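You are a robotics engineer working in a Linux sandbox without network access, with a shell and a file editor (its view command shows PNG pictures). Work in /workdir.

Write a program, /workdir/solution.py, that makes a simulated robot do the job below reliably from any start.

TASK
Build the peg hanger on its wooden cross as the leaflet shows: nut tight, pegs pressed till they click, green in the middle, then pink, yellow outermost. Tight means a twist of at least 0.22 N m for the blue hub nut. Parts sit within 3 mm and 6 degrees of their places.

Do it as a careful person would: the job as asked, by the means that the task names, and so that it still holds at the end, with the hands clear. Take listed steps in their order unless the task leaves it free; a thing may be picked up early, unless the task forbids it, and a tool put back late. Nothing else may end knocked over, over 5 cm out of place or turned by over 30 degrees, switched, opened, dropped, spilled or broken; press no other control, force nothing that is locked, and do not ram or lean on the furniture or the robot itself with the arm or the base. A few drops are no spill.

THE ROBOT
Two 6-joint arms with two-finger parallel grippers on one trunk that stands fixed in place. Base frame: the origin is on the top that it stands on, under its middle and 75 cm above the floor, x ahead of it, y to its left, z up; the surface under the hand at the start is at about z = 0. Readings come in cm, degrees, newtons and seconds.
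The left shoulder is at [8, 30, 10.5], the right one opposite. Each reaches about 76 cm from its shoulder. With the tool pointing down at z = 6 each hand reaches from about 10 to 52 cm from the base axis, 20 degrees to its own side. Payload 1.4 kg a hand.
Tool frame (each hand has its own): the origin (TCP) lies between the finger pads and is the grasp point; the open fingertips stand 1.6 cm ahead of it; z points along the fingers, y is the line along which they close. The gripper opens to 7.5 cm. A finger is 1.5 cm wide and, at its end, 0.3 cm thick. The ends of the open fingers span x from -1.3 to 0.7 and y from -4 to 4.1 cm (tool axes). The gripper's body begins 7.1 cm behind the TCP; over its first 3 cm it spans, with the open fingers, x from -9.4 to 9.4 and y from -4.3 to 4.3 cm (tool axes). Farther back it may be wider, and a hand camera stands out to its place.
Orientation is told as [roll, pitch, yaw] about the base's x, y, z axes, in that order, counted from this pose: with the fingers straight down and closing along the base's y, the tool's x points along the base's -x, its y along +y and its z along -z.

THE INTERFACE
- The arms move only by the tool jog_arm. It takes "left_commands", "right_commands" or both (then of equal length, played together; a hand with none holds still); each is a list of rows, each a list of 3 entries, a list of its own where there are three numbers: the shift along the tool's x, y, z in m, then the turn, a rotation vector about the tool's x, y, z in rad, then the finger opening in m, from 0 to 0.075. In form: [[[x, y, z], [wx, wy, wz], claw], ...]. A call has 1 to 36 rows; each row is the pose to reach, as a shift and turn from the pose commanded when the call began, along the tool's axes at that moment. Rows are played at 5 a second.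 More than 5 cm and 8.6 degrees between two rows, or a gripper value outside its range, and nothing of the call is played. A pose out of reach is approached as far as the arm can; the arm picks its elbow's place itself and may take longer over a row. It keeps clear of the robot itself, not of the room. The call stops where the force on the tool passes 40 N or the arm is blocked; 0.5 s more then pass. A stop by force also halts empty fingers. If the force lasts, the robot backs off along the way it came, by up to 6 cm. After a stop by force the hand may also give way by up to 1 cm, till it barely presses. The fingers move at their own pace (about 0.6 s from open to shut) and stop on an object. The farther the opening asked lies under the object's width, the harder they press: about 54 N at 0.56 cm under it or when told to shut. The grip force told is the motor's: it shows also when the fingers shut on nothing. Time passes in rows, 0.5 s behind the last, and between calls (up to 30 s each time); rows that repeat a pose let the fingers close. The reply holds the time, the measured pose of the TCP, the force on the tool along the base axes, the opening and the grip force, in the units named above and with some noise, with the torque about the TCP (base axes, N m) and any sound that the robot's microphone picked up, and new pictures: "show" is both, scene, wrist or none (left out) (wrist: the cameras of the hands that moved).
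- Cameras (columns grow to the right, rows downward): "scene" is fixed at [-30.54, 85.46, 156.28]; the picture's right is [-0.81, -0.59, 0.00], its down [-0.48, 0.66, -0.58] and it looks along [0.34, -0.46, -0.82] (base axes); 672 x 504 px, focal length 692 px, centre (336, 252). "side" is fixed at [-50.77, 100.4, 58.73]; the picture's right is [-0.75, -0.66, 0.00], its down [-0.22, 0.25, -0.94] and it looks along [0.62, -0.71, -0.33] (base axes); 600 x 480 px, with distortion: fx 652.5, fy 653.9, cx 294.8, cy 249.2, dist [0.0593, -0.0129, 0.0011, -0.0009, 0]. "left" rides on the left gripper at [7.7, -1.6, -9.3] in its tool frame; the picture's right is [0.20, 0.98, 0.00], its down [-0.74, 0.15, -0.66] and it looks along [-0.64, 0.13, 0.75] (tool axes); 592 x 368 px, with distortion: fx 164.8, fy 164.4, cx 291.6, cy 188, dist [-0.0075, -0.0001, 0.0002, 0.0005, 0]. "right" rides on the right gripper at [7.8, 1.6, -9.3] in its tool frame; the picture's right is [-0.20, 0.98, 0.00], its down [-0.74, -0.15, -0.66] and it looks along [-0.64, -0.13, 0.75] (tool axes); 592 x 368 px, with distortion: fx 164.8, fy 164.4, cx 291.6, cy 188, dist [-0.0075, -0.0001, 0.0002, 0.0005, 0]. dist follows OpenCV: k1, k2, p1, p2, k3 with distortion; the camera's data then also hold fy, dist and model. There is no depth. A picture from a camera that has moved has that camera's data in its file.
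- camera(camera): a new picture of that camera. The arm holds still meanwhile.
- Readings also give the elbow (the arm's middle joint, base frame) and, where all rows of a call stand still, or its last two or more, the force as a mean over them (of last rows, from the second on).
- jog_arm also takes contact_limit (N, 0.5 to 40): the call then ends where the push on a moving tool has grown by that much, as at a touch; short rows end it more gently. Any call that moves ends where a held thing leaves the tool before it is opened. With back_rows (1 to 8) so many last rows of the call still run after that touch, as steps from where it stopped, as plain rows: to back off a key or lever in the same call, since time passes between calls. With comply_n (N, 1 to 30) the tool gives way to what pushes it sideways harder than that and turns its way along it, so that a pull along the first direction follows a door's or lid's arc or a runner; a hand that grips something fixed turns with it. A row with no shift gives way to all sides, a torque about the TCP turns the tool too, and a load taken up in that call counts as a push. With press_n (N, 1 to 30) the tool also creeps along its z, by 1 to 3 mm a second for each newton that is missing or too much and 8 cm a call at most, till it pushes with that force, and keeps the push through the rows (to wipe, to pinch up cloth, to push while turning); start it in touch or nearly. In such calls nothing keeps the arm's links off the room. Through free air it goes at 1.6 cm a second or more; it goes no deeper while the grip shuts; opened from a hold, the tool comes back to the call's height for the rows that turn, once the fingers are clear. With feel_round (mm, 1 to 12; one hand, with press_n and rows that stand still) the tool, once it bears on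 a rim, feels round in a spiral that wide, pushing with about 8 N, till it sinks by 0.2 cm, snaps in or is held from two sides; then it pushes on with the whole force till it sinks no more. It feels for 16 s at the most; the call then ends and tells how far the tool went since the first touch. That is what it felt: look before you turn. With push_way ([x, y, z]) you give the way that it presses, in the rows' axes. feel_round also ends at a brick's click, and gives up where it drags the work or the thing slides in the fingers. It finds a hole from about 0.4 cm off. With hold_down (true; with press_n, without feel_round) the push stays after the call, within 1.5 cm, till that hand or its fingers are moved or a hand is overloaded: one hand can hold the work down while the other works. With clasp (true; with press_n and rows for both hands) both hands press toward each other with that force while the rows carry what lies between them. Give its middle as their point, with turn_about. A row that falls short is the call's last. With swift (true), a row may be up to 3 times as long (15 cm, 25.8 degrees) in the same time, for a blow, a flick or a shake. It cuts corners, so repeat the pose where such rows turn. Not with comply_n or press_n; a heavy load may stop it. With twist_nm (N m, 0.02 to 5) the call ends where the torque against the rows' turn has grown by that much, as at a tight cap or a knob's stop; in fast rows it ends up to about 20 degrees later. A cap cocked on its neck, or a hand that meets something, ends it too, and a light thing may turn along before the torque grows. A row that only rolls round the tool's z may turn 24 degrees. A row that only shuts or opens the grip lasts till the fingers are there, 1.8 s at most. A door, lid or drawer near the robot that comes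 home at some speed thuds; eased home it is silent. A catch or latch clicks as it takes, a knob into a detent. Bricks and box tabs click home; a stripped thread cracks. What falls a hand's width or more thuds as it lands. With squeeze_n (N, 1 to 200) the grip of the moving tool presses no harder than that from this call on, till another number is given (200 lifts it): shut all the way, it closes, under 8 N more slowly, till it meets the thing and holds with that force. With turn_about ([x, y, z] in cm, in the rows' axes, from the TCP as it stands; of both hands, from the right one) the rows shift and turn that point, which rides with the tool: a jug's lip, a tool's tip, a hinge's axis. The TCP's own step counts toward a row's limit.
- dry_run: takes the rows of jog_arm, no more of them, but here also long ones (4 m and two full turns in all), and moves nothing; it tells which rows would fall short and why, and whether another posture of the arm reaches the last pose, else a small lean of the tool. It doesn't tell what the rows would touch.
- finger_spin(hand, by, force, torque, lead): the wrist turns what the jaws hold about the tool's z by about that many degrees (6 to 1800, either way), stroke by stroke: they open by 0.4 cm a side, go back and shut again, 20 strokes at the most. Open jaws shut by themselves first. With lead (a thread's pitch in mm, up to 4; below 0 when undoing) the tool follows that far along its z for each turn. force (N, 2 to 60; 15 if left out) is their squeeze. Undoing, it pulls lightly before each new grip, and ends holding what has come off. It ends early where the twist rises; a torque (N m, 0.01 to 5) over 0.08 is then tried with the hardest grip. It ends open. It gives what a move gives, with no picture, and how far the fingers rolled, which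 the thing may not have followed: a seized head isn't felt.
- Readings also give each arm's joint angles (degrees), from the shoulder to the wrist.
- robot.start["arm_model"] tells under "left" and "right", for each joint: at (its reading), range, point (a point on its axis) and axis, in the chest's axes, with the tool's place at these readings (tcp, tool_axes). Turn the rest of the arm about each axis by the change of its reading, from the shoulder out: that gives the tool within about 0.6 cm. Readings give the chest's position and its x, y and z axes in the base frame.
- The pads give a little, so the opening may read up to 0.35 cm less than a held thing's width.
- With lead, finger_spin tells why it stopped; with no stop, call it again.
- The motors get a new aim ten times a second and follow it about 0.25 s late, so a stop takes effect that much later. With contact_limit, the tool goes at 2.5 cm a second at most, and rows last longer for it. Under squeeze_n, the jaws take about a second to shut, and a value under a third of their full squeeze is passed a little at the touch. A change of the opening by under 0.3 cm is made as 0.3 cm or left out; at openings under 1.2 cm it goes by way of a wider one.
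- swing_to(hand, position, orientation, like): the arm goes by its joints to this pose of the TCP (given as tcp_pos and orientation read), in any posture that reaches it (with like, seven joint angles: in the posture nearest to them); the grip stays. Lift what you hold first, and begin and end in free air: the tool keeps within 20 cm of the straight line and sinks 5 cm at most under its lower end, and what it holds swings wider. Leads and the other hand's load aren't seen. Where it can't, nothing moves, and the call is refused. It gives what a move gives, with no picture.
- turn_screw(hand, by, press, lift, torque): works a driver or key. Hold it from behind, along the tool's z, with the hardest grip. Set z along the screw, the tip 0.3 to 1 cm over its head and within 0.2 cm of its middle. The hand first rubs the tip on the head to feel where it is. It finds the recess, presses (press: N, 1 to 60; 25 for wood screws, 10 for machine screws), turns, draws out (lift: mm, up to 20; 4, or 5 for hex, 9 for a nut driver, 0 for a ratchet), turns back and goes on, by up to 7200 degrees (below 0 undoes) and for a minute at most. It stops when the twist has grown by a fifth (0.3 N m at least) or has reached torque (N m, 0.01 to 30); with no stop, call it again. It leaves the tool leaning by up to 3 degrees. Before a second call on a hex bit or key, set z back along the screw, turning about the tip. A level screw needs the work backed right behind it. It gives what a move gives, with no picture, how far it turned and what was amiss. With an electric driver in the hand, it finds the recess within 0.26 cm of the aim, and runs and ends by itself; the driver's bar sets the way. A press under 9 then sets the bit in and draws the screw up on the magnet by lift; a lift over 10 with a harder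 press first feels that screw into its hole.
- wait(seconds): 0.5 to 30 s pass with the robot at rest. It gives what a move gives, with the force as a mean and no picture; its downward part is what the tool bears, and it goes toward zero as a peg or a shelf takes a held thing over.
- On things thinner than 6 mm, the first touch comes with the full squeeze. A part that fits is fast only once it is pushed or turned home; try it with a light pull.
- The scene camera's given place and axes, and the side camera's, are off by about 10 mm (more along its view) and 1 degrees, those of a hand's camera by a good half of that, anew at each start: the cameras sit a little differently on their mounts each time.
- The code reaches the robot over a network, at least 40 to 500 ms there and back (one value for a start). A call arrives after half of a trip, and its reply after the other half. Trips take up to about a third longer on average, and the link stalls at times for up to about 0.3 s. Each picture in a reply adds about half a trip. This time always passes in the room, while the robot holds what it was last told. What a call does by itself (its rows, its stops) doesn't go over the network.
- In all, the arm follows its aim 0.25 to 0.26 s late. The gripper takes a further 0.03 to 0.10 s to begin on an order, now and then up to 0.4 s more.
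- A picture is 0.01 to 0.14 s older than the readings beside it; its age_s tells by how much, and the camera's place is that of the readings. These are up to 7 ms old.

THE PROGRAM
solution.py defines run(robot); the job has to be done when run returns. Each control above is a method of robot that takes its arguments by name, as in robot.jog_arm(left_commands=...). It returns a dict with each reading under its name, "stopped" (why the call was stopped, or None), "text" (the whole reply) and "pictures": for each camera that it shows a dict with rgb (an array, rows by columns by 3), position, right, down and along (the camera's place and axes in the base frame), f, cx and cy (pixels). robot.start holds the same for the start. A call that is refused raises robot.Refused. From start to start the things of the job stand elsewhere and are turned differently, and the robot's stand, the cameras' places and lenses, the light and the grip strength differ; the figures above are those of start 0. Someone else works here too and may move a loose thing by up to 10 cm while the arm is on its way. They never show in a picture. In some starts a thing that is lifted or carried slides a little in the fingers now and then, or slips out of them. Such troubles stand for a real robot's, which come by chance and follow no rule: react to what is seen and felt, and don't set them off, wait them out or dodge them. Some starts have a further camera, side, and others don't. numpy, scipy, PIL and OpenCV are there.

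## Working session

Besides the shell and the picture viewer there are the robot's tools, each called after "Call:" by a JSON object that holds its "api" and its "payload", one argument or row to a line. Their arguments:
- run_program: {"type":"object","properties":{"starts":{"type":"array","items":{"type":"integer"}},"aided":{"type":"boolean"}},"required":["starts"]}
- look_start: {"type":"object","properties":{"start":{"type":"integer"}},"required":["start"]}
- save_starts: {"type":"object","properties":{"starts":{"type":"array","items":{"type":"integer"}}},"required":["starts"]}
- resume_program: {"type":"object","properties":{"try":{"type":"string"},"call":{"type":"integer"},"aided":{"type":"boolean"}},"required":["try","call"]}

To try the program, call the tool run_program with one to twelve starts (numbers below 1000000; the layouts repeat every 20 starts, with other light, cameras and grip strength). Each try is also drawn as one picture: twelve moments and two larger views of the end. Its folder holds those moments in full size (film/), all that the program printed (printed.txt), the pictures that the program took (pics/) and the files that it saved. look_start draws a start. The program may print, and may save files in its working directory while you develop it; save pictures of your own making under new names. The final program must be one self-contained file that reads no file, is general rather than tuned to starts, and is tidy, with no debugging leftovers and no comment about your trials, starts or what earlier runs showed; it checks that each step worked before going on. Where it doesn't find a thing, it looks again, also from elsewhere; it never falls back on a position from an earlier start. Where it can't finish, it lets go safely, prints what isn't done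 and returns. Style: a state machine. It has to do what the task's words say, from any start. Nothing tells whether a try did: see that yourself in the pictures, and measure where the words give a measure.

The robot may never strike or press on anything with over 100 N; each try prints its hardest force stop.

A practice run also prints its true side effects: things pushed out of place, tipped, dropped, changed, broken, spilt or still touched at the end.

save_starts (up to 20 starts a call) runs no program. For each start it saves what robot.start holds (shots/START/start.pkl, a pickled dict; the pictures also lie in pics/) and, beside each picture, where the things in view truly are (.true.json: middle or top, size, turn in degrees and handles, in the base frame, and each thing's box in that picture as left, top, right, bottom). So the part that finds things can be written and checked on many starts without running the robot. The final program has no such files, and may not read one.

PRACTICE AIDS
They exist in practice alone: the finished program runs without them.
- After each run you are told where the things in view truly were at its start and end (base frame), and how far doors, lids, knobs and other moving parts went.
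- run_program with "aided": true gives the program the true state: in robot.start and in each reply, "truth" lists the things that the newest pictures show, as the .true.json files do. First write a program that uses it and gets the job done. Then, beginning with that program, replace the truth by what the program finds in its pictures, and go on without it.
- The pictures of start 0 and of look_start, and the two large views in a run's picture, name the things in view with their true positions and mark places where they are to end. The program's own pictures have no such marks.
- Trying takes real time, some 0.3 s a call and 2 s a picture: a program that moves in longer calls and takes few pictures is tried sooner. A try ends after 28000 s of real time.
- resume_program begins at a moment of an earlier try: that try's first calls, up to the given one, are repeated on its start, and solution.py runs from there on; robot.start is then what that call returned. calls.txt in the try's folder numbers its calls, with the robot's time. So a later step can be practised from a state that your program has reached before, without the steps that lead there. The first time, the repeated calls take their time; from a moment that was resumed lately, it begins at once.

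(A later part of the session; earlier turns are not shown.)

```bash
cd /workdir; cat src/45_cell.py src/50_plan.py
```

```text
# ---------------------------------------------------------------------------
# The robot and everything that it knows of
# ---------------------------------------------------------------------------
LEAFLET_ZONE = leaflet(pose((15, -2.7, 0)), 27)  # kept clear of till the leaflet has been measured
# How a part may have slid between the fingers: along the tool's x and z, and about its y.
SLIDES = ([(0, 0, 0), (0, 0.8, 0)] + [(x, z, 0) for x in (-0.7, 0.7) for z in (0, 1)]
          + [(0, z, turn) for z in (0, 1) for turn in (-12, 12, -25, 25)])


class Cell:
    def __init__(self, robot):
        self.robot, self.readings, self.clicks = robot, robot.start, 0
        self.arms_apart = ARMS_APART  # grows while the robot finds its arms too near each other
        self.hands = [Hand(self, side) for side in ('left', 'right')]
        self.hub = Part(HUB_KIND, pose())
        self.seats = seats_on(Seat(HUB_KIND, None, pose(), self.hub))
        self.parts, self.leaflet = [self.hub], LEAFLET_ZONE

    def call(self, control, **arguments):
        try:
            self.readings = getattr(self.robot, control)(**arguments)
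        except self.robot.Refused as refusal:
            raise Trouble(f'{control} was refused: {refusal}') from refusal
        self.clicks += any(sound in str(self.readings.get('heard')) for sound in ('snap', 'click'))
        for hand in self.hands:
            hand.shot = (self.readings.get('pictures') or {}).get(hand.side)
        return self.readings

    def other(self, hand):
        return self.hands[hand is self.hands[0]]

    def lying(self, without=None):
        held = [hand.part for hand in self.hands]
        return [part for part in self.parts if part is not without and part not in held]

    def loose(self, kind=None):
        seated = [self.hub] + [seat.part for seat in self.seats]
        return [part for part in self.lying() if part not in seated and kind in (None, part.kind)]

    def missing(self, kind):
        return sum(seat.kind is kind for seat in self.seats) - sum(part.kind is kind for part in self.parts)

    def add(self, part):
        """Take note of a part that has been found, loose or on a seat."""
        self.parts.append(part)
        for seat in self.seats:
            if seat.kind is part.kind and seat.part is None and seat.parent.part and sits(part.place, seat):
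                seat.part = part

    def forget(self, part):
        self.parts.remove(part)
        for holder in self.seats + self.hands:
            if holder.part is part:
                holder.part = None

    def bodies(self, without=None):
        """All that shows in pictures but for the robot and its load, the board first."""
        things = [self.leaflet] + self.lying(without)
        return [(BOARD, pose()), (ROOM, pose())] + [(thing.kind.shape, thing.place) for thing in things]

    def obstacles(self, without=None, beneath=GROUND + RAIL_BLOCKS):
        left, right = (hand.calibration.base()[:3, 3] * (1, 1, 0) for hand in self.hands)
        robot = pose((left + right) / 2, rot(EZ, heading(left - right) - 90))
        robot = robot @ pose(-self.hands[0].shoulder[0, 3] * EX)
        blocks = beneath + FURNITURE + [(robot @ at, size) for at, size in MAST]
        if self.parts == [self.hub]:
            blocks.append(block(-14, 14, -36, 46, 0, 7.7))
        things = [self.leaflet] + self.lying(without)
        return Obstacles(blocks + [(thing.place @ at, size) for thing in things for at, size in thing.kind.hull])

    def look(self):
        """Pictures of both hands, but for one that can't be located while the other can."""
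        if any(hand.shot is None for hand in self.hands):
            self.hands[0].jog([np.zeros(6)], self.hands)
        pictures = [hand.look() for hand in self.hands]
        return [picture for picture, hand in zip(pictures, self.hands) if picture.located or hand.part] or pictures

    def look_around(self, spots, count, taken):
        """Pictures from the views that add most to what those in the list `taken` show of the spots."""
        views = [(hand, tool) for hand in self.hands for tool in hand.overviews]
        quality, lines = (np.concatenate(a) for a in zip(*(hand.coverage(hand.overviews, spots) for hand in self.hands)))
        gain, pictures = quality.copy(), []
        for k in range(len(taken) + count):
            if k == len(taken):
                taken.append(gain.sum(1).argmax())
            likeness = np.exp(((lines * lines[taken[k]]).sum(2) - 1) / 0.1)
            gain *= 1 - quality[taken[k]] * (0.5 + 0.5 * likeness)
        for hand, tool in (views[k] for k in sorted(taken[-count:], key=lambda k: views[k][1][1, 3])):
            hand.opening = OPEN
            try:
                hand.travel(tool, [hand])
            except NoWay:
                continue
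            pictures.append(hand.look())
        return [picture for picture in pictures if picture.located]

    def find_leaflet(self, pictures):
        """Measure where behind the board the leaflet stands."""
        others = [(BOARD, pose()), (ROOM, pose()), (HUB, pose())]
        views, place = [(picture, others + picture.hands) for picture in pictures], pose((17, -3, 0))
        for shift in (0, 2.5, -2.5, 5, -5):
            fit = Fit(views, [(LEAFLET_FACE, pose())], place, spread((2, 4, 0.1), (0.1, 1, 3)),
                      reaches=(12, 8, 4, 2.5), start=shifted(place, shift * EY))
            if fit.support > 0.8 and fit.hits > 100:
                self.leaflet = leaflet(fit.place, 21.3)
                return

    def measure(self, part, pictures, info, reaches=(8, 4, 2.5)):
        """Fit a lying part near its known place, which is updated if the pictures bear the fit out."""
        bodies = self.bodies(part) + [body for hand in self.hands for body in hand.load(hand.tool())]
        fit = fit_part(part.kind, pictures, bodies, part.place, info, reaches=reaches)
        if fit.good:
            part.place = fit.place
        return fit

    def gauge(self, hand, pictures):
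        """Measure how a part sits in the fingers, between which it may have slid; False if it isn't seen."""
        tool, place, bodies = hand.tool(), hand.held(), self.bodies()

        def fit(x, z, turn, doubt):
            info = spread((0.2 * doubt, 0.07, 0.2 * doubt), (1, 3 * doubt, 1))
            return fit_part(hand.part.kind, pictures, bodies, place, info, tool @ pose(0.8 * EZ), (10, 5, 2.5),
                            tool @ pose((x, 0, z), rot(EY, turn)) @ hand.grip)

        best = fit(0, 0, 0, 1)
        to_beat = best.score + 0.08
        for slide in SLIDES:
            if best.support > 0.75:
                break
            slid = fit(*slide, 4)
            if slid.score > to_beat:
                best, to_beat = slid, slid.score
        if best.good:
            hand.grip = inverse(tool) @ best.place
        return best.good

    def watch(self, worker, tools, kind, place, afresh=False):
        """Have the idle hand look from the side at where a part will be, clear of the worker's poses.

        The last of the poses is that in which the worker is to be watched. The view is the one that
        best makes up for what the worker's own camera can't tell; `afresh` asks for another one.
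        """
        hand, spot = self.other(worker), apply(place, kind.middle)
        hand.opening = SHUT
        views = np.concatenate([hand.tool()[None], shifted(hand.side_views, spot + EZ)])
        cameras = views @ hand.mount
        lines = spot - cameras[:, :3, 3]
        seen = np.einsum('nij,ni->nj', cameras[:, :3, :3], lines)
        costs = np.linalg.norm(lines, axis=1) / 8 - np.abs(unit(lines) @ tools[-1][:3, 1]) - unit(lines)[:, 2]
        costs[0] -= 0.6
        costs += 4 * afresh * np.exp((unit(lines) @ unit(lines[0]) - 1) / 0.15)
        framed = (np.abs(seen[:, :2]) < seen[:, 2:] * (1.4, 0.8)).all(1) & (views[:, 2, 3] > 10.5)
        order = [k for k in np.argsort(costs) if framed[k]]
        bodies = [(kind.shape, place), (gripper_shape(BAR_WIDTH), tools[-1])]
        bodies += [body for body in self.bodies() if body[1] is not place]
        known, choices = spread(0.5, 8) + worker.sharpness(tools[-1], bodies), []
        sweep = worker.joints_at(np.array([worker.tool(), *tools]))
        for k in itertools.islice(hand.free_poses(views, order, 2, sweep), 100):
            doubt = np.linalg.inv(known + hand.sharpness(views[k], bodies + [(gripper_shape(SHUT), views[k])]))
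            choices.append((costs[k] + 40 * np.sqrt(np.trace(doubt[:3, :3])), k))
        for _, k in sorted(choices)[:6]:
            with contextlib.suppress(NoWay):
                return hand.go(hand.calibration.joints(views[k]), self.hands) if k else None
        return hand.go(hand.home)
# ---------------------------------------------------------------------------
# Choosing grasps
# ---------------------------------------------------------------------------
DETOUR = 14


@dataclass
class Plan:
    """A way to move a part: onto its seat or, without a seat, to a better place on the mat."""
    cost: float
    hand: Hand
    part: Part
    seat: Seat
    grasp: np.ndarray  # the tool's pose in the part's frame
    width: float
    opening: float
    end: np.ndarray    # the part's pose when it is let go


def ways(cell, hand, part, seat, ends, end_costs, margin=2.2):
    """Yields the plans by which this hand can bring a part to one of these poses, easiest first."""
    if hand.part is part:
        costs, grasps, widths = np.zeros(1), inverse(hand.grip)[None], np.array([hand.reading('width')])
    else:
        costs, grasps, widths, proper = part.kind.grasps
        costs = np.where(proper | (seat is None), costs + hand.effort(part.place @ grasps), np.inf)
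    pairs = np.argwhere((ends[:, 2, :3] @ grasps[:, :3, 2].T < -0.47) & np.isfinite(costs))
    end, grasp = np.random.default_rng(0).permutation(pairs)[:20000].T
    costs = costs[grasp] + end_costs[end] + hand.effort(ends[end] @ grasps[grasp], part.kind.force if seat else 0)
    order = np.argsort(costs)[:np.isfinite(costs).sum()]
    around, beside, taking = cell.obstacles(), cell.obstacles(part), {}
    for some in itertools.islice(batches(order, 30), 200):
        plans = []
        for width in np.unique(widths[grasp[some]]):
            same = some[widths[grasp[some]] == width]
            new = [g for g in set(grasp[same]) if g not in taking]
            if new:
                taking.update(zip(new, hand.spare(part.place @ grasps[new], around, width + margin)
                                  if hand.part is not part else [np.inf]))
            same = [k for k in same if taking[grasp[k]] > 0]
            for k, spare in zip(same, hand.spare(ends[end[same]] @ grasps[grasp[same]], beside, width + 0.8) if same else ()):
                if spare > 0:
                    cost = costs[k] + 4 * max(0, 1 - min(spare, taking[grasp[k]])) ** 2
                    plans.append(Plan(cost, hand, part, seat, grasps[grasp[k]], width, min(width + margin, OPEN), ends[end[k]]))
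        yield from sorted(plans, key=lambda plan: plan.cost)


def cheapest(plans):
    return min(filter(None, plans), key=lambda plan: plan.cost, default=None)


def direct(cell, hands, part, seat, margin=2.2):
    """The easiest plan that brings a part straight to a seat; None if there is none."""
    ends = seat.place() @ np.array([pose(turn=rot(EZ, yaw)) for yaw in part.kind.yaws])
    return cheapest(plan for hand in hands for plan in itertools.islice(
        ways(cell, hand, part, seat, ends, np.zeros(len(ends)), margin), 20))


def resting_places(cell, part):
    """Yields upright poses for a part, on the mat or across the rails, and what it has to keep away from there."""
    centred = pose(-part.kind.middle * (1, 1, 0))
    spots = itertools.product((-10, -7, -3.5, 3.5, 8), range(-30, 31, 3), range(0, 360, 30))
    yield ([pose((x, y, MAT_TOP), rot(EZ, yaw)) @ centred for x, y, yaw in spots],
           cell.obstacles(part, RAIL_BLOCKS))
    if part.kind is ARM_KIND:
        spots = itertools.product((3, 4), range(19, 32), (0, 12, 168, 180, 192, 348))
        yield [pose((x, y, RAIL_TOP), rot(EZ, yaw)) @ centred for x, y, yaw in spots], cell.obstacles(part, [])


def lay_downs(cell, hands, part, seat, topples, margin):
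    """Plans, easiest first, that let a part go in one of these (cost, turn) leanings.

    Each comes with the pose in which the part would then lie upright.
    """
    kind, middle, plans = part.kind, part.kind.middle, []
    leans = np.array([pose(middle, turn) @ pose(-middle) for _, turn in topples])
    leans[:, 2, 3] = -(leans[:, 2, :3] @ kind.shape.corners.T).min(1)
    _, grasps, _, proper = kind.grasps
    server = min(cell.hands, key=lambda hand: hand.effort(seat.place() @ grasps[proper], kind.force).min())
    for places, obstacles in resting_places(cell, part):
        ends = np.array(places)[:, None] @ leans
        points = np.array(kind.core[::2]) @ ends[..., :3, :3].swapaxes(2, 3) + ends[..., None, :3, 3]
        room = obstacles.distance(points).min(2)
        free = (room > 2) & (np.abs(points[..., :2]) < (12, 34.5)).all((2, 3))
        out = ends[..., :2, 3] - server.calibration.base()[:2, 3]
        costs = ([cost for cost, _ in topples] + np.abs(np.linalg.norm(out, axis=2) - 32).clip(6) / 4
                 + 10 / room.clip(2) + 3 * (unit(out) * ends[..., :2, 2]).sum(2))
        for hand in hands:
            plans += [(plan, places[np.abs(ends - plan.end).sum((2, 3)).min(1).argmin()])
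                      for plan in itertools.islice(ways(cell, hand, part, None, ends[free], costs[free], margin), 40)]
    return sorted(plans, key=lambda pair: pair[0].cost)


def detour(cell, hands, part, seat, margin=2.2):
    """A plan that lays a part down upright, or more nearly so, best where it can then be taken to its seat."""
    topples = [(cost, turn) for cost, turn in part.kind.topples if turn[2, 2] > 0.5 or part.place[2, 2] < -0.5]
    plans = lay_downs(cell, hands, part, seat, topples, margin)
    for plan, upright in plans[::6]:
        if plan.end[2, 2] > 0.5 and direct(cell, cell.hands, Part(part.kind, upright), seat):
            return plan
    return cheapest(plan for plan, _ in plans)


def relay(cell, hands, part, seat, margin=2.2):
    """A plan that lays a fallen part down anew, its top toward the robot, so that a hand can raise it."""
    turn = rot(EZ, -heading(part.place[:3, 2])) @ part.place[:3, :3]
    return cheapest(plan for plan, _ in lay_downs(cell, hands, part, seat, [(0, turn)], margin))


def next_plan(cell, seat):
    """The plan for a seat that leaves the fittest parts for the other open seats of its kind."""
    parts = cell.loose(seat.kind)
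    seats = [seat] + [s for s in cell.seats if s.kind is seat.kind and s.part is None and s is not seat]
    plans = {(s, part): direct(cell, cell.hands, part, s) for s in seats[:len(parts)] for part in parts}

    def total(order):
        costs = [plans[pair].cost if plans[pair] else DETOUR for pair in zip(seats, order)]
        return sum(costs) + costs[0] / 2

    parts = list(dict.fromkeys(order[0] for order in sorted(itertools.permutations(parts), key=total)))
    margins, fallen = (2.2, 1.2, 0.6), [part for part in parts if part.place[2, 2] < 0.5]
    for margin, part, way in [*itertools.product(margins, parts, (direct, detour)),
                              *itertools.product(margins, fallen, [relay])]:
        plan = way(cell, cell.hands, part, seat, margin)
        if plan:
            return plan
    raise Trouble(f'no {seat.kind.name} lies where a hand can take it')
```

```bash
cd /workdir; cat src/60_build.py
```

```text
# ---------------------------------------------------------------------------
# The state machine
# ---------------------------------------------------------------------------
State = enum.Enum('State', 'LOCATE SURVEY CHOOSE FETCH CARRY ALIGN PRESS SET_DOWN SCREW TIGHTEN RECOVER FINISH')

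MAX_SETBACKS, MAX_STEPS = 30, 500
TWIST = 0.55  # N m, as read: the 0.22 that the nut needs, the joints' friction and a margin
NUT_HOME = HUB_TOP + BAR_TOP
# How far a part that has been measured may have moved by itself, loose or on the hanger.
LOOSE = spread(0.2, 2)
PLAY = {HUB_KIND: spread((0.08, 0.08, 0.01), 0.03), NUT_KIND: spread((0.08, 0.08, 0.1), 0.03),
        ARM_KIND: spread((0.08, 0.08, 0.03), (0.3, 0.2, 1.5)),
        **{kind: spread(0.15, 2) for kind in PEG_KINDS.values()}}
# Spots on the table, and once more those where the kit is laid out.
TABLE_SPOTS = np.array([(x, y, 1.5) for x in range(-18, 19, 6) for y in range(-42, 48, 5)]
                       + [(x, y, 1.5) for x in range(-15, 16, 5) for y in range(15, 46, 5)]
                       + [(x, y, 4.5) for x in range(-8, 9, 4) for y in range(-32, -17, 3)])
# Offsets along and across a seat at which a part that didn't go on is tried again.
PECKS = [(0, 0), (0, 0), (0, 0.17), (0, -0.17), (0.17, 0), (-0.17, 0)]


class Builder:
    def __init__(self, robot):
        self.cell = Cell(robot)
        self.nut = next(seat for seat in self.cell.seats if seat.kind is NUT_KIND)
        self.located, self.searches, self.plan, self.surveyed, self.setbacks = False, 0, None, None, 0
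        self.turned, self.twist, self.mishaps = 0, 0, 0

    def run(self):
        state = State.LOCATE
        for _ in range(MAX_STEPS):
            if state is State.FINISH or self.setbacks > MAX_SETBACKS:
                break
            try:
                state = getattr(self, state.name.lower())()
            except Trouble as trouble:
                print(f'{state.name}: {trouble}')
                self.setbacks += 1
                state = State.RECOVER
        self.finish()

    # --- finding things ----------------------------------------------------
    def locate(self):
        """Find the board, and calibrate both arms and their cameras on it."""
        cell = self.cell
        if self.searches:
            rows = {f'{hand.side}_commands': [[[0] * 3, [0] * 3, OPEN / 100]] for hand in cell.hands}
            cell.call('jog_arm', show='both', **rows)
        guesses = board_guesses([Picture(cell.readings['pictures'][name]) for name in ('left', 'right', 'scene')])
        board, cell.leaflet = guesses[self.searches // 2 % len(guesses)], LEAFLET_ZONE
        self.searches += 1
        for hand in cell.hands:
            hand.calibration, hand.bias = Calibration(inverse(board) @ hand.shoulder, hand.joints()), np.eye(4)
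        for hand in cell.hands:
            hand.find_mount()
        for hand, side in zip(cell.hands, (1, -1)):
            hand.opening = PEG_THICKNESS
            for roll in (0, 40, -40):
                hand.view(np.array([0, 9.0 * side, 8]), 8, roll, room=4)
                if hand.find_mount() and hand.look(lost=True).located:
                    break
            else:
                raise Trouble(f'the {hand.side} hand does not see the board')
            hand.opening = OPEN
            if side > 0:
                hand.view(np.array([-4.0, 22, 2]), 16)
                hand.look()
        self.located, self.searches = True, 1
        return State.SURVEY

    def survey(self):
        """Look the table over: measure the known parts anew and seek those that are missing."""
        cell, pictures, taken = self.cell, [], []
        kinds = dict.fromkeys(seat.kind for seat in cell.seats)
        for _ in range(4):
            if any(cell.missing(kind) for kind in kinds):
                pictures = pictures[-8:] + cell.look_around(TABLE_SPOTS, 5 if taken else 8, taken)
            else:
                spots = [apply(part.place, part.kind.core[::4]) for part in cell.parts[1:] if part not in cell.loose()]
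                pictures += cell.look_around(np.vstack(spots or [TABLE_SPOTS]), 4, taken)
            if len(pictures) < 2:
                self.located = False
                raise Trouble('the board is not seen where it was')
            if cell.leaflet is LEAFLET_ZONE:
                cell.find_leaflet(pictures)
            for part in cell.lying():
                self.confirm(part, pictures)
            for kind in kinds:
                if cell.missing(kind):
                    for place in find_parts(kind, cell.missing(kind), pictures, cell.bodies()):
                        cell.add(Part(kind, place))
            if not any(cell.missing(kind) for kind in kinds):
                break
        self.surveyed = self.progress()
        return State.CHOOSE

    def confirm(self, part, pictures):
        """Measure a known part; forget it if it is gone, and free its seat if it is off that."""
        cell = self.cell
        seat = next((seat for seat in cell.seats if seat.part is part), None)
        fit = cell.measure(part, pictures, LOOSE if part in cell.loose() else PLAY[part.kind], (12, 6, 3, 2))
        free_arm = seat is not None and seat.kind is ARM_KIND and self.nut.part is None
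        if part is cell.hub or fit.count < 30 or any(child.parent is seat and child.part for child in cell.seats):
            return
        if seat is None or free_arm:
            gone = fit.support < (0.45 if len(pictures) > 2 else 0.3) or free_arm and not sits(part.place, seat)
        else:
            gone = fit.support < 0.25 and seat.kind is not ARM_KIND
        if gone:
            cell.forget(part)

    def progress(self):
        return sum(seat.part is not None for seat in self.cell.seats), self.twist >= TWIST

    def choose(self):
        """Go on with the leaflet's next step; all is looked over before the nut, after it and at the end."""
        cell = self.cell
        if self.nut.part is None:
            self.turned, self.twist = 0, 0
        elif self.twist < TWIST:
            return State.SCREW
        seat = next((seat for seat in cell.seats if seat.part is None), None)
        if (seat is None or seat.kind in (NUT_KIND, PEG_KINDS[GREEN])) and self.surveyed != self.progress():
            return State.SURVEY
        if seat is None:
            return State.FINISH
        if not cell.loose(seat.kind):
            self.setbacks += 8
            raise Trouble(f'no {seat.kind.name} is to be seen')
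        self.plan = next_plan(cell, seat)
        return State.FETCH

    # --- moving a part -----------------------------------------------------
    def fetch(self):
        """Hover over the part, make sure of its place, take it and lift it."""
        cell, plan = self.cell, self.plan
        hand, part = plan.hand, plan.part
        take, hand.opening = part.place @ plan.grasp, plan.opening
        if hand.apart(hand.joints_at(take[None]), hand.opening)[0] < 5:
            cell.other(hand).rest()
        hand.travel(hand.in_the_open(take, headroom(part, take) + 2), [hand])
        picture, known = hand.look(), part.place
        fit = best_likeness(part.kind, [picture], cell.bodies(part), known, trusted=True)
        if fit.support < 0.55 or fit.hits < 25:
            cell.forget(part)
            raise Trouble(f'the {part.kind.name} is no longer where it was')
        part.place = nearest_alike(part.kind, fit.place, known)
        if max(np.divide(gap(part.place, known), (0.6, 8))) > 1:
            self.setbacks += 0.5
            return State.CHOOSE
        for other in cell.loose():
            if other is not part and gap(other.place, known)[0] < 14:
                self.confirm(other, [picture])
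                if other not in cell.parts:
                    raise Trouble(f'a {other.kind.name} nearby has moved')
        take = part.place @ plan.grasp
        hand.glide(hand.raised(take, headroom(part, take) + 1), 1.2)
        if np.hypot(*hand.settle(hand.raised(take, headroom(part, take) + 0.8), 0.3)[:2]) > 0.5:
            raise Trouble(f'the fingers do not get over the {part.kind.name}')
        hand.glide(take, 0.6, [hand])
        if cell.measure(part, [hand.look()], spread(0.12, 1.2)).absent:
            raise Trouble(f'the {part.kind.name} is not between the fingers')
        take = part.place @ plan.grasp
        if np.linalg.norm(hand.settle(take, 0.17)) > 0.5:
            raise Trouble(f'the fingers do not get down to the {part.kind.name}')
        slide = to_twist(inverse(hand.tool()) @ take)
        hand.fingers(SHUT)
        if not hand.holds(plan.width):
            raise Trouble(f'the fingers did not shut squarely on the {part.kind.name}')
        hand.part, hand.grip = part, from_twist(slide * (1, 0, 1, 0, 1, 0)) @ inverse(plan.grasp)
        self.mishaps = 0
        hand.glide(hand.raised(take, 1.6), 0.6)
        hand.glide(hand.raised(take, 3.5))
        return State.CARRY if plan.seat else State.SET_DOWN

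    def bring(self):
        """Take the held part to above where it is to go, and the other hand to where it sees that."""
        plan = self.plan
        hand, put = plan.hand, plan.end @ inverse(plan.hand.grip)
        hand.travel(hand.raised(put, plan.part.kind.entry + 3))
        afresh = plan.seat is not None and plan.seat.failures > 0 and plan.seat.failures % 2 == 0
        low = hand.raised(put, 1.5)
        self.cell.watch(hand, [put, low], plan.part.kind, low @ hand.grip, afresh)

    def carry(self):
        """Bring the part over its seat, and see whether it can be set on as it sits in the fingers."""
        cell, plan = self.cell, self.plan
        hand = plan.hand
        self.bring()
        self.sight()
        self.plan = direct(cell, [hand], plan.part, plan.seat) or detour(cell, [hand], plan.part, plan.seat)
        if self.plan is None:
            self.plan = plan
            raise Trouble(f'the {plan.part.kind.name} can be neither set on nor laid down')
        self.plan.width = plan.width
        return State.ALIGN if self.plan.seat else State.SET_DOWN

    def sight(self):
        """Measure the held part and what it goes on; returns the part's pose in its seat's frame."""
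        cell, plan = self.cell, self.plan
        if not plan.hand.holds(plan.width):
            raise Trouble(f'the {plan.part.kind.name} has slipped')
        pictures, parent = cell.look(), plan.seat.parent.part
        if not cell.gauge(plan.hand, pictures):
            raise Trouble(f'the {plan.part.kind.name} is not seen in the fingers')
        cell.measure(parent, pictures, PLAY[parent.kind])
        plan.end = nearest_alike(plan.part.kind, plan.seat.place(), plan.end)
        return inverse(plan.end) @ plan.hand.held()

    def above(self, height):
        """The tool's pose that holds the part this high over its seat."""
        plan = self.plan
        peck = PECKS[plan.seat.failures % len(PECKS)]
        return plan.end @ pose((*peck, height)) @ inverse(plan.hand.grip)

    def align(self):
        """Come down to just above the pin, bolt or stud, till the part is seen to be in line with it."""
        cell, plan = self.cell, self.plan
        hand, low = plan.hand, plan.seat.kind.entry + 0.5
        if gap(hand.tool(), self.above(low))[1] > 30:
            self.bring()
        for height in (low + 1.2, low + 0.6):
            hand.glide(hand.raised(self.above(0), height), 0.8)
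        for _ in range(4):
            hand.glide(self.above(low), 0.4, cell.hands)
            self.sight()
            shift, turn = hand.held()[:2, 3] - (self.above(0) @ hand.grip)[:2, 3], gap(hand.tool(), self.above(0))[1]
            if np.linalg.norm(shift) < 0.12 and turn < 1.5:
                return State.PRESS
            if turn > 4:
                return State.CARRY
        return State.PRESS

    def press(self):
        """Lower the part onto its seat; press it home if it has gone on, else lift it for another try."""
        cell, plan = self.cell, self.plan
        hand, seat, kind, clicks = plan.hand, plan.seat, plan.seat.kind, cell.clicks
        snaps = kind in PEG_KINDS.values()

        def clicked():
            if snaps and cell.clicks > clicks:
                seat.part = plan.part
            return seat.part is not None

        hand.glide(self.above(-0.2), 0.3)
        hand.push(hand.held()[:3, 3], [min(kind.force, 9)])
        if not clicked():
            x, y, z = self.sight()[:3, 3]
            if snaps and (z < 0.5 or np.hypot(x, y) < 0.1):
                hand.push(hand.held()[:3, 3], [15, 20, 25, 30], clicked)
            elif not snaps and sits(hand.held(), seat):
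                seat.part = plan.part
        if not clicked():
            seat.failures += 1
            self.setbacks += 0.3
            hand.glide(hand.raised(self.above(0), kind.entry + 1.5), 0.6)
            return State.CARRY
        if kind is ARM_KIND:
            hand.glide(turned(hand.tool(), plan.end[:3, 3], EZ, -2))
        self.let_go(hand, seat.place() if kind is NUT_KIND else plan.end)
        cell.arms_apart = ARMS_APART
        self.confirm(plan.part, cell.look())
        return State.CHOOSE if seat.part else State.SURVEY

    def let_go(self, hand, place):
        """Open the fingers a little, leaving the part at `place`, and rise clear of it along the pads."""
        part, tool = hand.part, hand.tool()
        part.place = place
        hand.fingers(min(hand.reading('width') + 1.1, OPEN))
        hand.part, across = None, tool[:3, 1]
        tool = shifted(tool, -1.5 * across * (1, 1, 0) * across[2] / max(1 - across[2] ** 2, 0.2))
        hand.glide(hand.raised(tool, 1.5), 0.8)
        hand.glide(hand.raised(tool, max(headroom(part, tool) + 1.5, 3)), show=self.cell.hands)

    def set_down(self):
        """Lay the held part on the mat; one that is let go leaning is sought again."""
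        cell, plan = self.cell, self.plan
        hand, part = plan.hand, plan.part
        self.bring()
        for height in (1.2, -0.1):
            if not hand.holds(plan.width):
                raise Trouble(f'the {part.kind.name} has slipped')
            cell.gauge(hand, cell.look())
            hand.glide(hand.raised(plan.end @ inverse(hand.grip), height), 0.4, cell.hands if height > 0 else ())
        self.let_go(hand, plan.end)
        self.setbacks += 0.3
        if plan.end[2, 2] > 0.99 and cell.measure(part, cell.look(), LOOSE).good:
            return State.CHOOSE
        cell.forget(part)
        return State.SURVEY

    # --- the nut -----------------------------------------------------------
    def stroke(self):
        """The hand and the tool poses of the longest clockwise stroke about the hub's bolt."""
        axis = pose((*self.cell.hub.place[:2, 3], self.nut.part.place[2, 3]))
        yaws, strokes = axis @ np.array([pose(turn=rot(EZ, -yaw)) for yaw in range(0, 720, 7)]), []
        for hand, tilt in itertools.product(self.cell.hands, (0, -8, -15, -22)):
            tools = yaws @ pinch((0, 0, 1.45), 0, tilt, SHALLOW)
            joints = hand.joints_at(tools)
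            runs, _ = ndimage.label((leeway(joints) > 3) & (np.abs(np.diff(joints[:, 5], prepend=0)) < 20))
            run = runs == np.bincount(runs, runs > 0).argmax()
            length = run.sum() * runs.any()
            strokes.append((length + tilt / 6 + 8 * (hand is self.plan.hand), hand, tools[run]))
        return max(strokes, key=lambda stroke: stroke[0])[1:]

    def grip_nut(self, hand, tools, squeeze):
        """Take the nut by its body, in the first of the poses of a stroke."""
        cell, nut = self.cell, self.nut.part
        hand.opening = NUT_WIDTH + 1.3
        turn = ((heading(tools[0][:3, 1]) - heading(hand.tool()[:3, 1])) + 20) % 360 - 20
        back = np.array([turned(shifted(tools[0], 0.5 * EZ), nut.place[:3, 3], EZ, -a)
                         for a in np.linspace(turn, 0, 2 + int(turn / 18))])
        if max(np.divide(gap(hand.tool(), back[0]), (1.2, 4))) < 1 and leeway(hand.joints_at(back)).min() > 0:
            hand.play(hand.joints_at(np.concatenate([back[1:], back[-1:]])), swift=True)
        else:
            hand.travel(hand.raised(tools[0], 3.5))
            cell.watch(hand, [*tools[::4], tools[-1], tools[0]], NUT_KIND, nut.place)
        hand.glide(tools[0], 0.8, cell.hands)
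        pictures, height = cell.look(), nut.place[2, 3]
        cell.measure(cell.hub, pictures, PLAY[HUB_KIND])
        if cell.measure(nut, pictures, PLAY[NUT_KIND]).absent:
            raise Trouble('the nut is not seen on the bolt')
        tools = shifted(tools, (0, 0, nut.place[2, 3] - height))
        if gap(hand.tool(), tools[0])[0] > 0.25:
            hand.glide(tools[0])
        hand.fingers(SHUT, squeeze)
        if not hand.holds(NUT_WIDTH):
            raise Trouble('the fingers did not shut squarely on the nut')
        return tools

    def screw(self):
        """One stroke of the nut with a light grip, which ends where the twist rises."""
        nut = self.nut.part
        hand, tools = self.stroke()
        tools = self.grip_nut(hand, tools, 14)
        lead = PITCH * 7 / 360 * np.arange(len(tools))
        engaged = nut.place[2, 3] < BOLT_TOP - NUT_KIND.entry - 0.15
        down = lead if engaged else lead + np.minimum(np.arange(len(tools)) / 6, 0.7)
        met = hand.play(hand.joints_at(np.array([shifted(t, -d * EZ) for t, d in zip(tools, down)])[1:]), twist_nm=0.12)
        turn = ((heading(tools[0][:3, 1]) - heading(hand.tool()[:3, 1])) + 20) % 360 - 20
        if not engaged:
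            hand.glide(turned(shifted(tools[0], -PITCH * turn / 360 * EZ), nut.place[:3, 3], EZ, -turn))
        hand.fingers(NUT_WIDTH + 1.3)
        self.turned += turn
        nut.place = shifted(nut.place, -PITCH * turn / 360 * EZ)
        if nut.place[2, 3] < NUT_HOME + 0.2 and (met or self.turned > 2400):
            return State.TIGHTEN
        if met or self.turned > 3600:
            self.setbacks += 1
        return State.SCREW

    def tighten(self):
        """Turn the nut on in small steps with a hard grip till the twist is there."""
        nut = self.nut.part
        hand, tools = self.stroke()
        tools = self.grip_nut(hand, tools[len(tools) // 4:], 200)

        def turn(degrees):
            tool = hand.tool()
            hand.jog([to_twist(inverse(tool) @ turned(tool, nut.place[:3, 3], EZ, degrees))] * 2)
            lever = (hand.tool()[:3, 3] - nut.place[:3, 3]) / 100
            return hand.reading('torque')[2] + np.cross(lever, hand.reading('contact_force'))[2]

        twists = [0, 0]
        for _ in range(min(len(tools) * 2, 40)):
            twists.append(turn(-1.5 if twists[-1] > TWIST else -2 if twists[-1] > 0.15 else -3.5))
            if min(twists[-3:]) >= TWIST or min(twists[-2:]) >= TWIST + 0.2:
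                self.twist = twists[-1]
                break
        twist = twists[-1]
        for _ in range(12):
            if twist > 0.06:
                twist = turn(1.5)
        if self.twist:
            self.centre_hanger(hand, turn)
        tool = hand.tool()
        hand.fingers(NUT_WIDTH + 1.3)
        if not self.twist:
            self.setbacks += 1
            return State.TIGHTEN
        hand.glide(hand.raised(tool, 3.5))
        return State.CHOOSE

    def centre_hanger(self, hand, turn):
        """The hub has play in the cross: turn the hanger back till its arms lie along the fins."""
        cell = self.cell
        arms = [seat for seat in cell.seats if seat.kind is ARM_KIND]
        for _ in range(3):
            pictures = cell.look()
            seen = [seat for seat in arms if cell.measure(seat.part, pictures, PLAY[ARM_KIND], (14, 7, 3, 2)).good]
            askew = np.mean([heading((inverse(seat.local) @ seat.part.place)[:3, 0]) for seat in seen] or 0)
            if askew > -0.7 or turn(min(-askew, 1.3)) < -0.12:
                break

    # --- setbacks and the end ----------------------------------------------
    def recover(self):
        """Get clear of the work; lay down a part that is still held, else look the table over."""
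        cell, plan = self.cell, self.plan
        for hand in cell.hands:
            hand.ease()
        if not self.located:
            return State.LOCATE
        for hand in cell.hands:
            if hand.part and any(seat.part is hand.part for seat in cell.seats):
                self.let_go(hand, plan.end)
            elif hand.part and hand.reading('width') > 0.5:
                return self.recover_with_part(hand)
            elif hand.part:
                cell.forget(hand.part)
            elif plan and plan.hand is hand:
                hand.shunned.append(plan.part.place @ plan.grasp)
        for hand in cell.hands:
            if hand.reading('width') > 0.5 and hand.opening == SHUT:
                hand.fingers(min(hand.reading('width') + 1.1, OPEN))
            if hand.clearance(hand.joints()[None], cell.obstacles(), hand.reading('width'))[0] < 1.5:
                hand.glide(hand.raised(hand.tool(), 4), 0.8)
        return State.SURVEY

    def recover_with_part(self, hand):
        """Try once more; then lay the part on the mat, where it was taken, at last on what is below."""
        cell, part = self.cell, hand.part
        self.mishaps += 1
        if self.mishaps > 5:
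            with contextlib.suppress(Trouble):
                hand.glide(shifted(hand.tool(), (MAT_TOP - hand.held()[2, 3]) * EZ), 0.5, contact_limit=10)
            self.let_go(hand, hand.held())
            cell.forget(part)
            return State.SURVEY
        if hand.clearance(hand.joints()[None], cell.obstacles(), hand.reading('width'))[0] < 1.5:
            hand.glide(hand.raised(hand.tool(), 2.5), 0.8)
        if self.mishaps == 1 and self.plan.seat:
            return State.CARRY
        hand.shunned.append(self.plan.end @ inverse(hand.grip))
        back = Plan(0, hand, part, None, inverse(hand.grip), hand.reading('width'), OPEN, part.place)
        seat = next(seat for seat in cell.seats if seat.part is None)
        self.plan = self.mishaps < 4 and detour(cell, [hand], part, seat) or back
        return State.SET_DOWN

    def finish(self):
        """Put down what is held, draw both hands back and tell what is not done."""
        cell = self.cell
        for _ in range(7 * self.located):
            try:
                if self.recover() is State.SET_DOWN:
                    self.set_down()
                for hand in cell.hands:
                    hand.rest()
                break
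            except Trouble as trouble:
                print(f'FINISH: {trouble}')
        undone = [f'a {seat.kind.name} is not on' for seat in cell.seats if seat.part is None]
        undone += [f'a {seat.kind.name} is off its place' for seat in cell.seats
                   if seat.part is not None and seat is not self.nut and not sits(seat.part.place, seat)]
        undone += ['the nut is not tight'] if self.twist < TWIST else []
        print('Not done: ' + '; '.join(undone) if undone else 'The hanger is built.')


def run(robot):
    Builder(robot).run()
```

```bash
cd /workdir; export OMP_NUM_THREADS=1; python dev/build.py; (timeout 560 python dev/mock.py 18 > /tmp/mock18.txt 2>&1 &) ; timeout 560 python dev/mock.py 4 > /tmp/mock4.txt 2>&1; sleep 5; tail -n 12 /tmp/mock18.txt | cut -c1-200; echo ------; tail -n 12 /tmp/mock4.txt | cut -c1-200; cat dev/q.py; cat dev/build.py
```

```text
2231 lines
      blue nut [-0.01 -0.   10.89] y-0.0 t0.0 | off [-0.01 -0.    0.01] y-53 t0 seat [-0.01  0.   -1.12] [0. 0. 0.]
      green peg [ 0.   -0.01 14.61] y-89.7 t0.3 | off [-0.01 -0.01  0.01] y-90 t0 seat [-0.02 -0.    0.02] [0.1 0.2 0.3]
      pink peg [-0.14 -6.76 12.52] y87.6 t0.7 | off [ 0.01 -0.    0.02] y-93 t1 seat [ 0.02 -0.01  0.  ] [-0.4 -0.6 -0.4]
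      pink peg [-6.79  0.16 12.5 ] y178.5 t0.2 | off [ 0. -0. -0.] y-1 t0 seat [ 0.02 -0.   -0.01] [-0.1 -0.2  0.4]
      pink peg [ 0.17  6.82 12.49] y88.3 t0.5 | off [-0.   -0.01 -0.01] y-92 t0 seat [ 0.    0.   -0.02] [0.1 0.5 0.3]
      pink peg [ 6.8  -0.18 12.5 ] y-2.3 t0.2 | off [ 0.   -0.02 -0.  ] y-2 t0 seat [ 0.03 -0.01 -0.01] [-0.   0.2 -0.2]
      yellow peg [ -0.34 -11.76  12.5 ] y-91.7 t0.2 | off [0. 0. 0.] y88 t0 seat [-0.02 -0.02 -0.02] [-0.2  0.1  0.3]
      yellow peg [-11.79   0.33  12.5 ] y-3.0 t0.4 | off [ 0.  0. -0.] y-3 t0 seat [ 0.    0.01 -0.01] [ 0.2  0.3 -1. ]
      yellow peg [11.75 -0.35 12.52] y178.3 t0.2 | off [-0.02 -0.    0.02] y178 t0 seat [-0.02 -0.02  0.01] [-0.2  0.3  0.3]
      yellow peg [ 0.34 11.77 12.5 ] y-92.3 t0.3 | off [-0.   -0.01  0.  ] y-92 t0 seat [-0.03  0.01 -0.01] [ 0.1  0.1 -0.3]
END t=733 calls=408 cpu=377 rss=275 setbacks=0.3 {}
robot s 733.3999999999994 real 396.19947123527527
------
      green peg [ 0.01 -0.01 14.61] y-89.9 t0.2 | off [-0.   -0.02  0.01] y-89 t0 seat [-0.02 -0.01  0.03] [0.1 0.2 0.1]
      pink peg [-0.15 -6.77 12.5 ] y-90.8 t0.2 | off [0. 0. 0.] y-91 t0 seat [-0.    0.01 -0.03] [-0.1  0.   1.1]
      pink peg [-6.79  0.14 12.5 ] y177.9 t0.1 | off [-0.   -0.01  0.  ] y-1 t0 seat [ 0.02  0.   -0.  ] [ 0.1 -0.  -0.1]
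      pink peg [ 6.78 -0.17 12.5 ] y-1.7 t0.5 | off [ 0.   -0.01  0.  ] y178 t0 seat [ 0.05  0.01 -0.  ] [ 0.2 -0.4  0.2]
      pink peg [ 0.14  6.83 12.49] y88.7 t0.3 | off [ 0.   -0.01 -0.01] y88 t0 seat [ 0.03  0.   -0.01] [0.1 0.3 0.8]
      yellow peg [-11.79   0.33  12.51] y178.1 t0.1 | off [ 0.02 -0.    0.01] y-2 t0 seat [ 0.01 -0.01 -0.  ] [0.1 0.1 0.1]
      yellow peg [11.75 -0.35 12.52] y-2.0 t0.0 | off [-0.02 -0.01  0.02] y178 t0 seat [ 0.01 -0.02  0.01] [-0.1 -0.   0. ]
      yellow peg [ -0.34 -11.76  12.5 ] y-92.2 t0.1 | off [0.   0.01 0.  ] y88 t0 seat [-0.01 -0.01 -0.04] [-0.1  0.  -0.2]
      yellow peg [ 0.31 11.77 12.5 ] y88.0 t0.2 | off [ 0.   -0.01 -0.  ] y-92 t0 seat [-0. -0. -0.] [-0.1  0.  -0. ]
      white arm [0.16 7.13 9.3 ] y88.0 t0.2 | off [ 0.   -0.02 -0.  ] y88 t0 seat [-0.01  0.01 -0.01] [-0.2 -0.  -2. ]
END t=761 calls=413 cpu=397 rss=276 setbacks=0.3 {}
robot s 760.5999999999992 real 413.98600482940674
"""q.py TRY STARTS...: one line per part"""
import sys,re,glob
t=int(sys.argv[1])
for k in sys.argv[2:] or sorted(d.split('start')[1] for d in glob.glob('/workdir/runs/%03d_start*'%t)):
    print('==',k); cur=None; out=[]
    for l in open('/workdir/runs/%03d_start%s/trace.txt'%(t,k)):
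        l=l.rstrip(); w=l.split()
        if not w: continue
        if w[0]=='FETCH': out.append('%s %s %s %s c%s lean %s:'%(w[1],w[4][0],w[5],'D' if 'DETOUR' in l else '',w[8],re.search(r'lean (\S+)',l)[1]))
        elif w[0].endswith(':') or w[0] in('Not','END'): out.append('  !! '+l[:130])
        elif w[0] in('SURVEY','TIGHTEN','SET_DOWN'): out[-1:]=[(out[-1] if out else '')+' '+w[0][:4]]
        elif not out: pass
        elif w[0]=='sight':
            m=re.search(r'off \[(.*?)\]',l); e=[float(x) for x in m[1].split()] if m else [0,0,0]; out[-1]+=' %.2f'%(e[0]**2+e[1]**2)**.5+('(z%+.1f)'%e[2] if abs(e[2])>.17 else '')
        elif w[0]=='PRESS': out[-1]+=' P'
        elif w[0]=='CARRY': out[-1]+=' C'
        elif w[0]=='push': out[-1]+='.'
        elif w[0]=='grip': out[-1]+=' g'
        elif w[0]=='gauge': out[-1]+=' GAUGE'
        elif w[0]=='!': out[-1]+=' '+('snap' if 'snap' in l else 'OOR' if 'OUT OF' in l else 'tq' if 'torque grew' in l else '<'+l[6:110]+'>')
        elif w[0]=='look' and 'False' in l: out[-1]+=' ?'+w[2][0]
    print('\n'.join(o[:330] for o in out))
"""build.py [final | EXP...]: src (+ log + experiment) -> solution.py"""
import sys,glob
s='\n\n\n'.join(open(f).read().rstrip() for f in sorted(glob.glob('/workdir/src/*.py')))+'\n'
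if sys.argv[1:]!=['final']:
    s+=open('/workdir/dev/log.py').read()+''.join(open(a).read() for a in sys.argv[1:])
open('/workdir/solution.py','w').write(s); compile(s,'solution.py','exec'); print(len(s.split('\n')),'lines')
```

```bash
cd /workdir; cat dev/log.py | cut -c1-220; rm -rf /tmp/src_014; cp -r src /tmp/src_014
```

```text
# ===== development only =====
import pickle as _pk, time as _time, os as _os
np.set_printoptions(precision=2,suppress=True,linewidth=170)
_K={k.name:k for k in [HUB_KIND,ARM_KIND,NUT_KIND,*PEG_KINDS.values()]}
_G={'log':None,'builder':None}
def _dump(cell):
    ix=lambda p:None if p is None or p not in cell.parts else cell.parts.index(p)
    return dict(leaflet=None if cell.leaflet is LEAFLET_ZONE else cell.leaflet.place,parts=[(p.kind.name,p.place) for p in cell.parts],seats=[(ix(s.part),s.failures) for s in cell.seats],
      hands=[{**{k:v for k,v in vars(h).items() if k not in('cell','shot','side_views','overviews','lens')},'part':ix(h.part),'calibration':None if h.calibration is None else dict(vars(h.calibration))} for h in cell.hand
def _restore(st,readings):
    cell=Cell.__new__(Cell); cell.readings=readings; cell.clicks=0; cell.arms_apart=ARMS_APART
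    cell.parts=[Part(_K[n],p) for n,p in st['parts']]; cell.hub=cell.parts[0]; cell.leaflet=LEAFLET_ZONE if st.get('leaflet',0) is None else leaflet(st.get('leaflet',pose((17,-3.5,0))),21.3); cell.seats=seats_on(Seat(HUB
    for s,(i,f) in zip(cell.seats,st['seats']): s.part=None if i is None else cell.parts[i]; s.failures=f
    for d in st['hands']:
        h=Hand.__new__(Hand); h.shunned=[]; vars(h).update(d); h.cell=cell; h.shot=None; h.lens=Picture(dict(rgb=np.zeros((368,592,3)),f=164.8,cx=291.6,cy=188,right=EX,down=EY,along=EZ,position=EZ)); cell.hands.append(h)
        h.part=None if d['part'] is None else cell.parts[d['part']]
        if d['calibration'] is not None:
            h.calibration=Calibration.__new__(Calibration); vars(h.calibration).update(d['calibration'])
    return cell
class _Log:
    def __init__(s,robot):
        s._r=robot; s.start=robot.start; s.Refused=robot.Refused; s.n=0; s.fresh=robot.start.get('truth') or []; s.t=0
        s._f=open('log.pkl','wb'); _pk.dump(('start',{},robot.start),s._f)
        s.hub=None; s.find()
    def find(s):
        for x in s.fresh:
            if s.hub is None and x['name'] in('blue hanger hub','peg hanger board'): s.hub=np.array([*x['centre'][:2],0])
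    def note(s,kind,data):
        _pk.dump((kind,data,None),s._f); s._f.flush()
    def __getattr__(s,name):
        f=getattr(s._r,name)
        def call(**kw):
            r=f(**kw); s.n+=1; s.t=r.get('time',s.t)
            if r.get('truth'): s.fresh=r['truth']; s.find()
            _pk.dump((name,kw,r),s._f); s._f.flush()
            if r.get('heard') or r.get('stopped') or 'out of reach' in r['text']: print('    !',s.n,r.get('heard'),r.get('stopped'),'OUT OF REACH' if 'out of reach' in r['text'] else '')
            return r
        return call
def tw(a):
    x=to_twist(a); return '%s %s'%(x[:3].round(2),np.degrees(x[3:]).round(1))
def truth_of(kind,place):
    L=_G['log']; c=apply(place,{'white arm':(4.75,0,1),'blue nut':(0,0,1.5),'hub':(0,0,5.9)}.get(kind.name,(0,0,3.1)))
    est='%s y%.1f t%.1f'%(c,heading(place[:,0]),angle(place[:3,2],EZ))
    T=[x for x in L.fresh if 'size' in x and all(w in x['name'] for w in kind.name.split()) and (kind is not HUB_KIND or 'nut' not in x['name'])]
    if not T or L.hub is None: return est
    x=min(T,key=lambda x:np.linalg.norm(x['centre']-L.hub-c))
    return est+' | off %s y%s t%s'%(c-(x['centre']-L.hub),x['yaw'],x['tilt'])
def _wrap(cls,name,after,before=None):
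    f=getattr(cls,name)
    def g(*a,**k):
        if before: before(*a,**k)
        r=f(*a,**k); after(r,*a,**k); return r
    setattr(cls,name,g)
def _hooks():
    def state(name):
        def before(b):
            L=_G['log']; L.note('state',(L.n,name,_dump(b.cell))); p=b.plan
            print('%s n=%d t=%.0f cpu=%.0f'%(name.upper(),L.n,L.t,_time.process_time()),'' if name not in('fetch','set_down','align') else '%s %s cost %.1f %s grasp %s lean %.0f/%.0f open %.1f end %s'%(p.hand.side,p.part
        def after(r,b):
            if name in('survey','finish'):
                for p in b.cell.parts:
                    s=[s for s in b.cell.seats if s.part is p]
                    if name=='survey' and not s and b.surveyed[0]>0 and 'peg' in p.kind.name and p.place[1,3]<-17 and p.place[2,2]>.99: continue
                    print('     ',p.kind.name,truth_of(p.kind,p.place),'seat '+tw(inverse(s[0].place())@nearest_alike(p.kind,p.place,s[0].place())) if s else '')
        _wrap(Builder,name,after,before)
    for s in State: state(s.name.lower())
    def look(p,h,lost=False):
        L=_G['log']; L.note('look',(L.n,h.side,p.pose,p.balance,p.located,_dump(h.cell)))
        if not p.located or gap(h.bias,pose())[0]>0.25: print('    look',L.n,h.side,'located',p.located,tw(h.bias))
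    _wrap(Hand,'look',look)
    _wrap(Cell,'find_leaflet',lambda r,c,p:print('    leaflet',c.leaflet is not LEAFLET_ZONE,tw(c.leaflet.place)))
    _wrap(Hand,'ease',lambda r,h:r and print('    ! eased',_G['log'].n,h.side))
    def measure(f,cell,part,pics,*a):
        if not f.good or _G.get('verbose') and len(pics)<3: print('    measure',_G['log'].n,part.kind.name,'sup %.2f/%d'%(f.support,f.count),truth_of(part.kind,f.place))
    _wrap(Cell,'measure',measure)
    _wrap(Builder,'sight',lambda r,b:print('    sight',_G['log'].n,tw(r),truth_of(b.plan.part.kind,b.plan.hand.held()),'F',b.plan.hand.reading('contact_force')))
    def gauge(r,cell,h,pics):
        if not r: print('    gauge failed',_G['log'].n)
        if max(np.divide(gap(h.grip,_G['grip']),(0.25,2.5)))>1: print('    grip changed',tw(h.grip@inverse(_G['grip'])))
    _wrap(Cell,'gauge',gauge,lambda cell,h,pics:_G.update(grip=h.grip))
    _wrap(Hand,'fingers',lambda r,h,o,s=200:o==0 and print('    shut',_G['log'].n,h.reading('width'),h.reading('gripper_force')))
    def jog(r,h,tws,show=(),**k):
        import inspect
        names=[f.function for f in inspect.stack(0)[:6]]
        if 'push' in names: print('    push',_G['log'].n,'F',h.reading('contact_force'))
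        if 'turn' in names or 'twist_nm' in k: print('    turn',_G['log'].n,'yaw %.1f'%heading(h.tool()[:3,1]),'M',h.reading('torque'),'F',h.reading('contact_force'),[(x['centre'][2],x['yaw']) for x in _G['log'].fresh if
    _wrap(Hand,'jog',jog)
def run(robot):
    import builtins,sys
    global print
    out=open('trace.txt','w')
    def print(*a,**k):
        builtins.print(*a,file=out,flush=True); t=str(a[0])
        if t.split(' ')[0].endswith(':'): _G.setdefault('troubles',[]).append(t)
        if _G.get('loud') or t.split(' ')[0] in('END','Not','The'): builtins.print(t[:150],*a[1:])
    _G['log']=_Log(robot); _hooks(); globals()['MAX_SETBACKS']=8
    b=_G['builder']=Builder(_G['log'])
    if 'experiment' in globals(): experiment(b)
    else: b.run()
    import resource; print('END t=%.0f calls=%d cpu=%.0f rss=%d setbacks=%.1f'%(_G['log'].t,_G['log'].n,_time.process_time(),resource.getrusage(0).ru_maxrss/1024,b.setbacks),{t:_G['troubles'].count(t) for t in _G.get('tr
```

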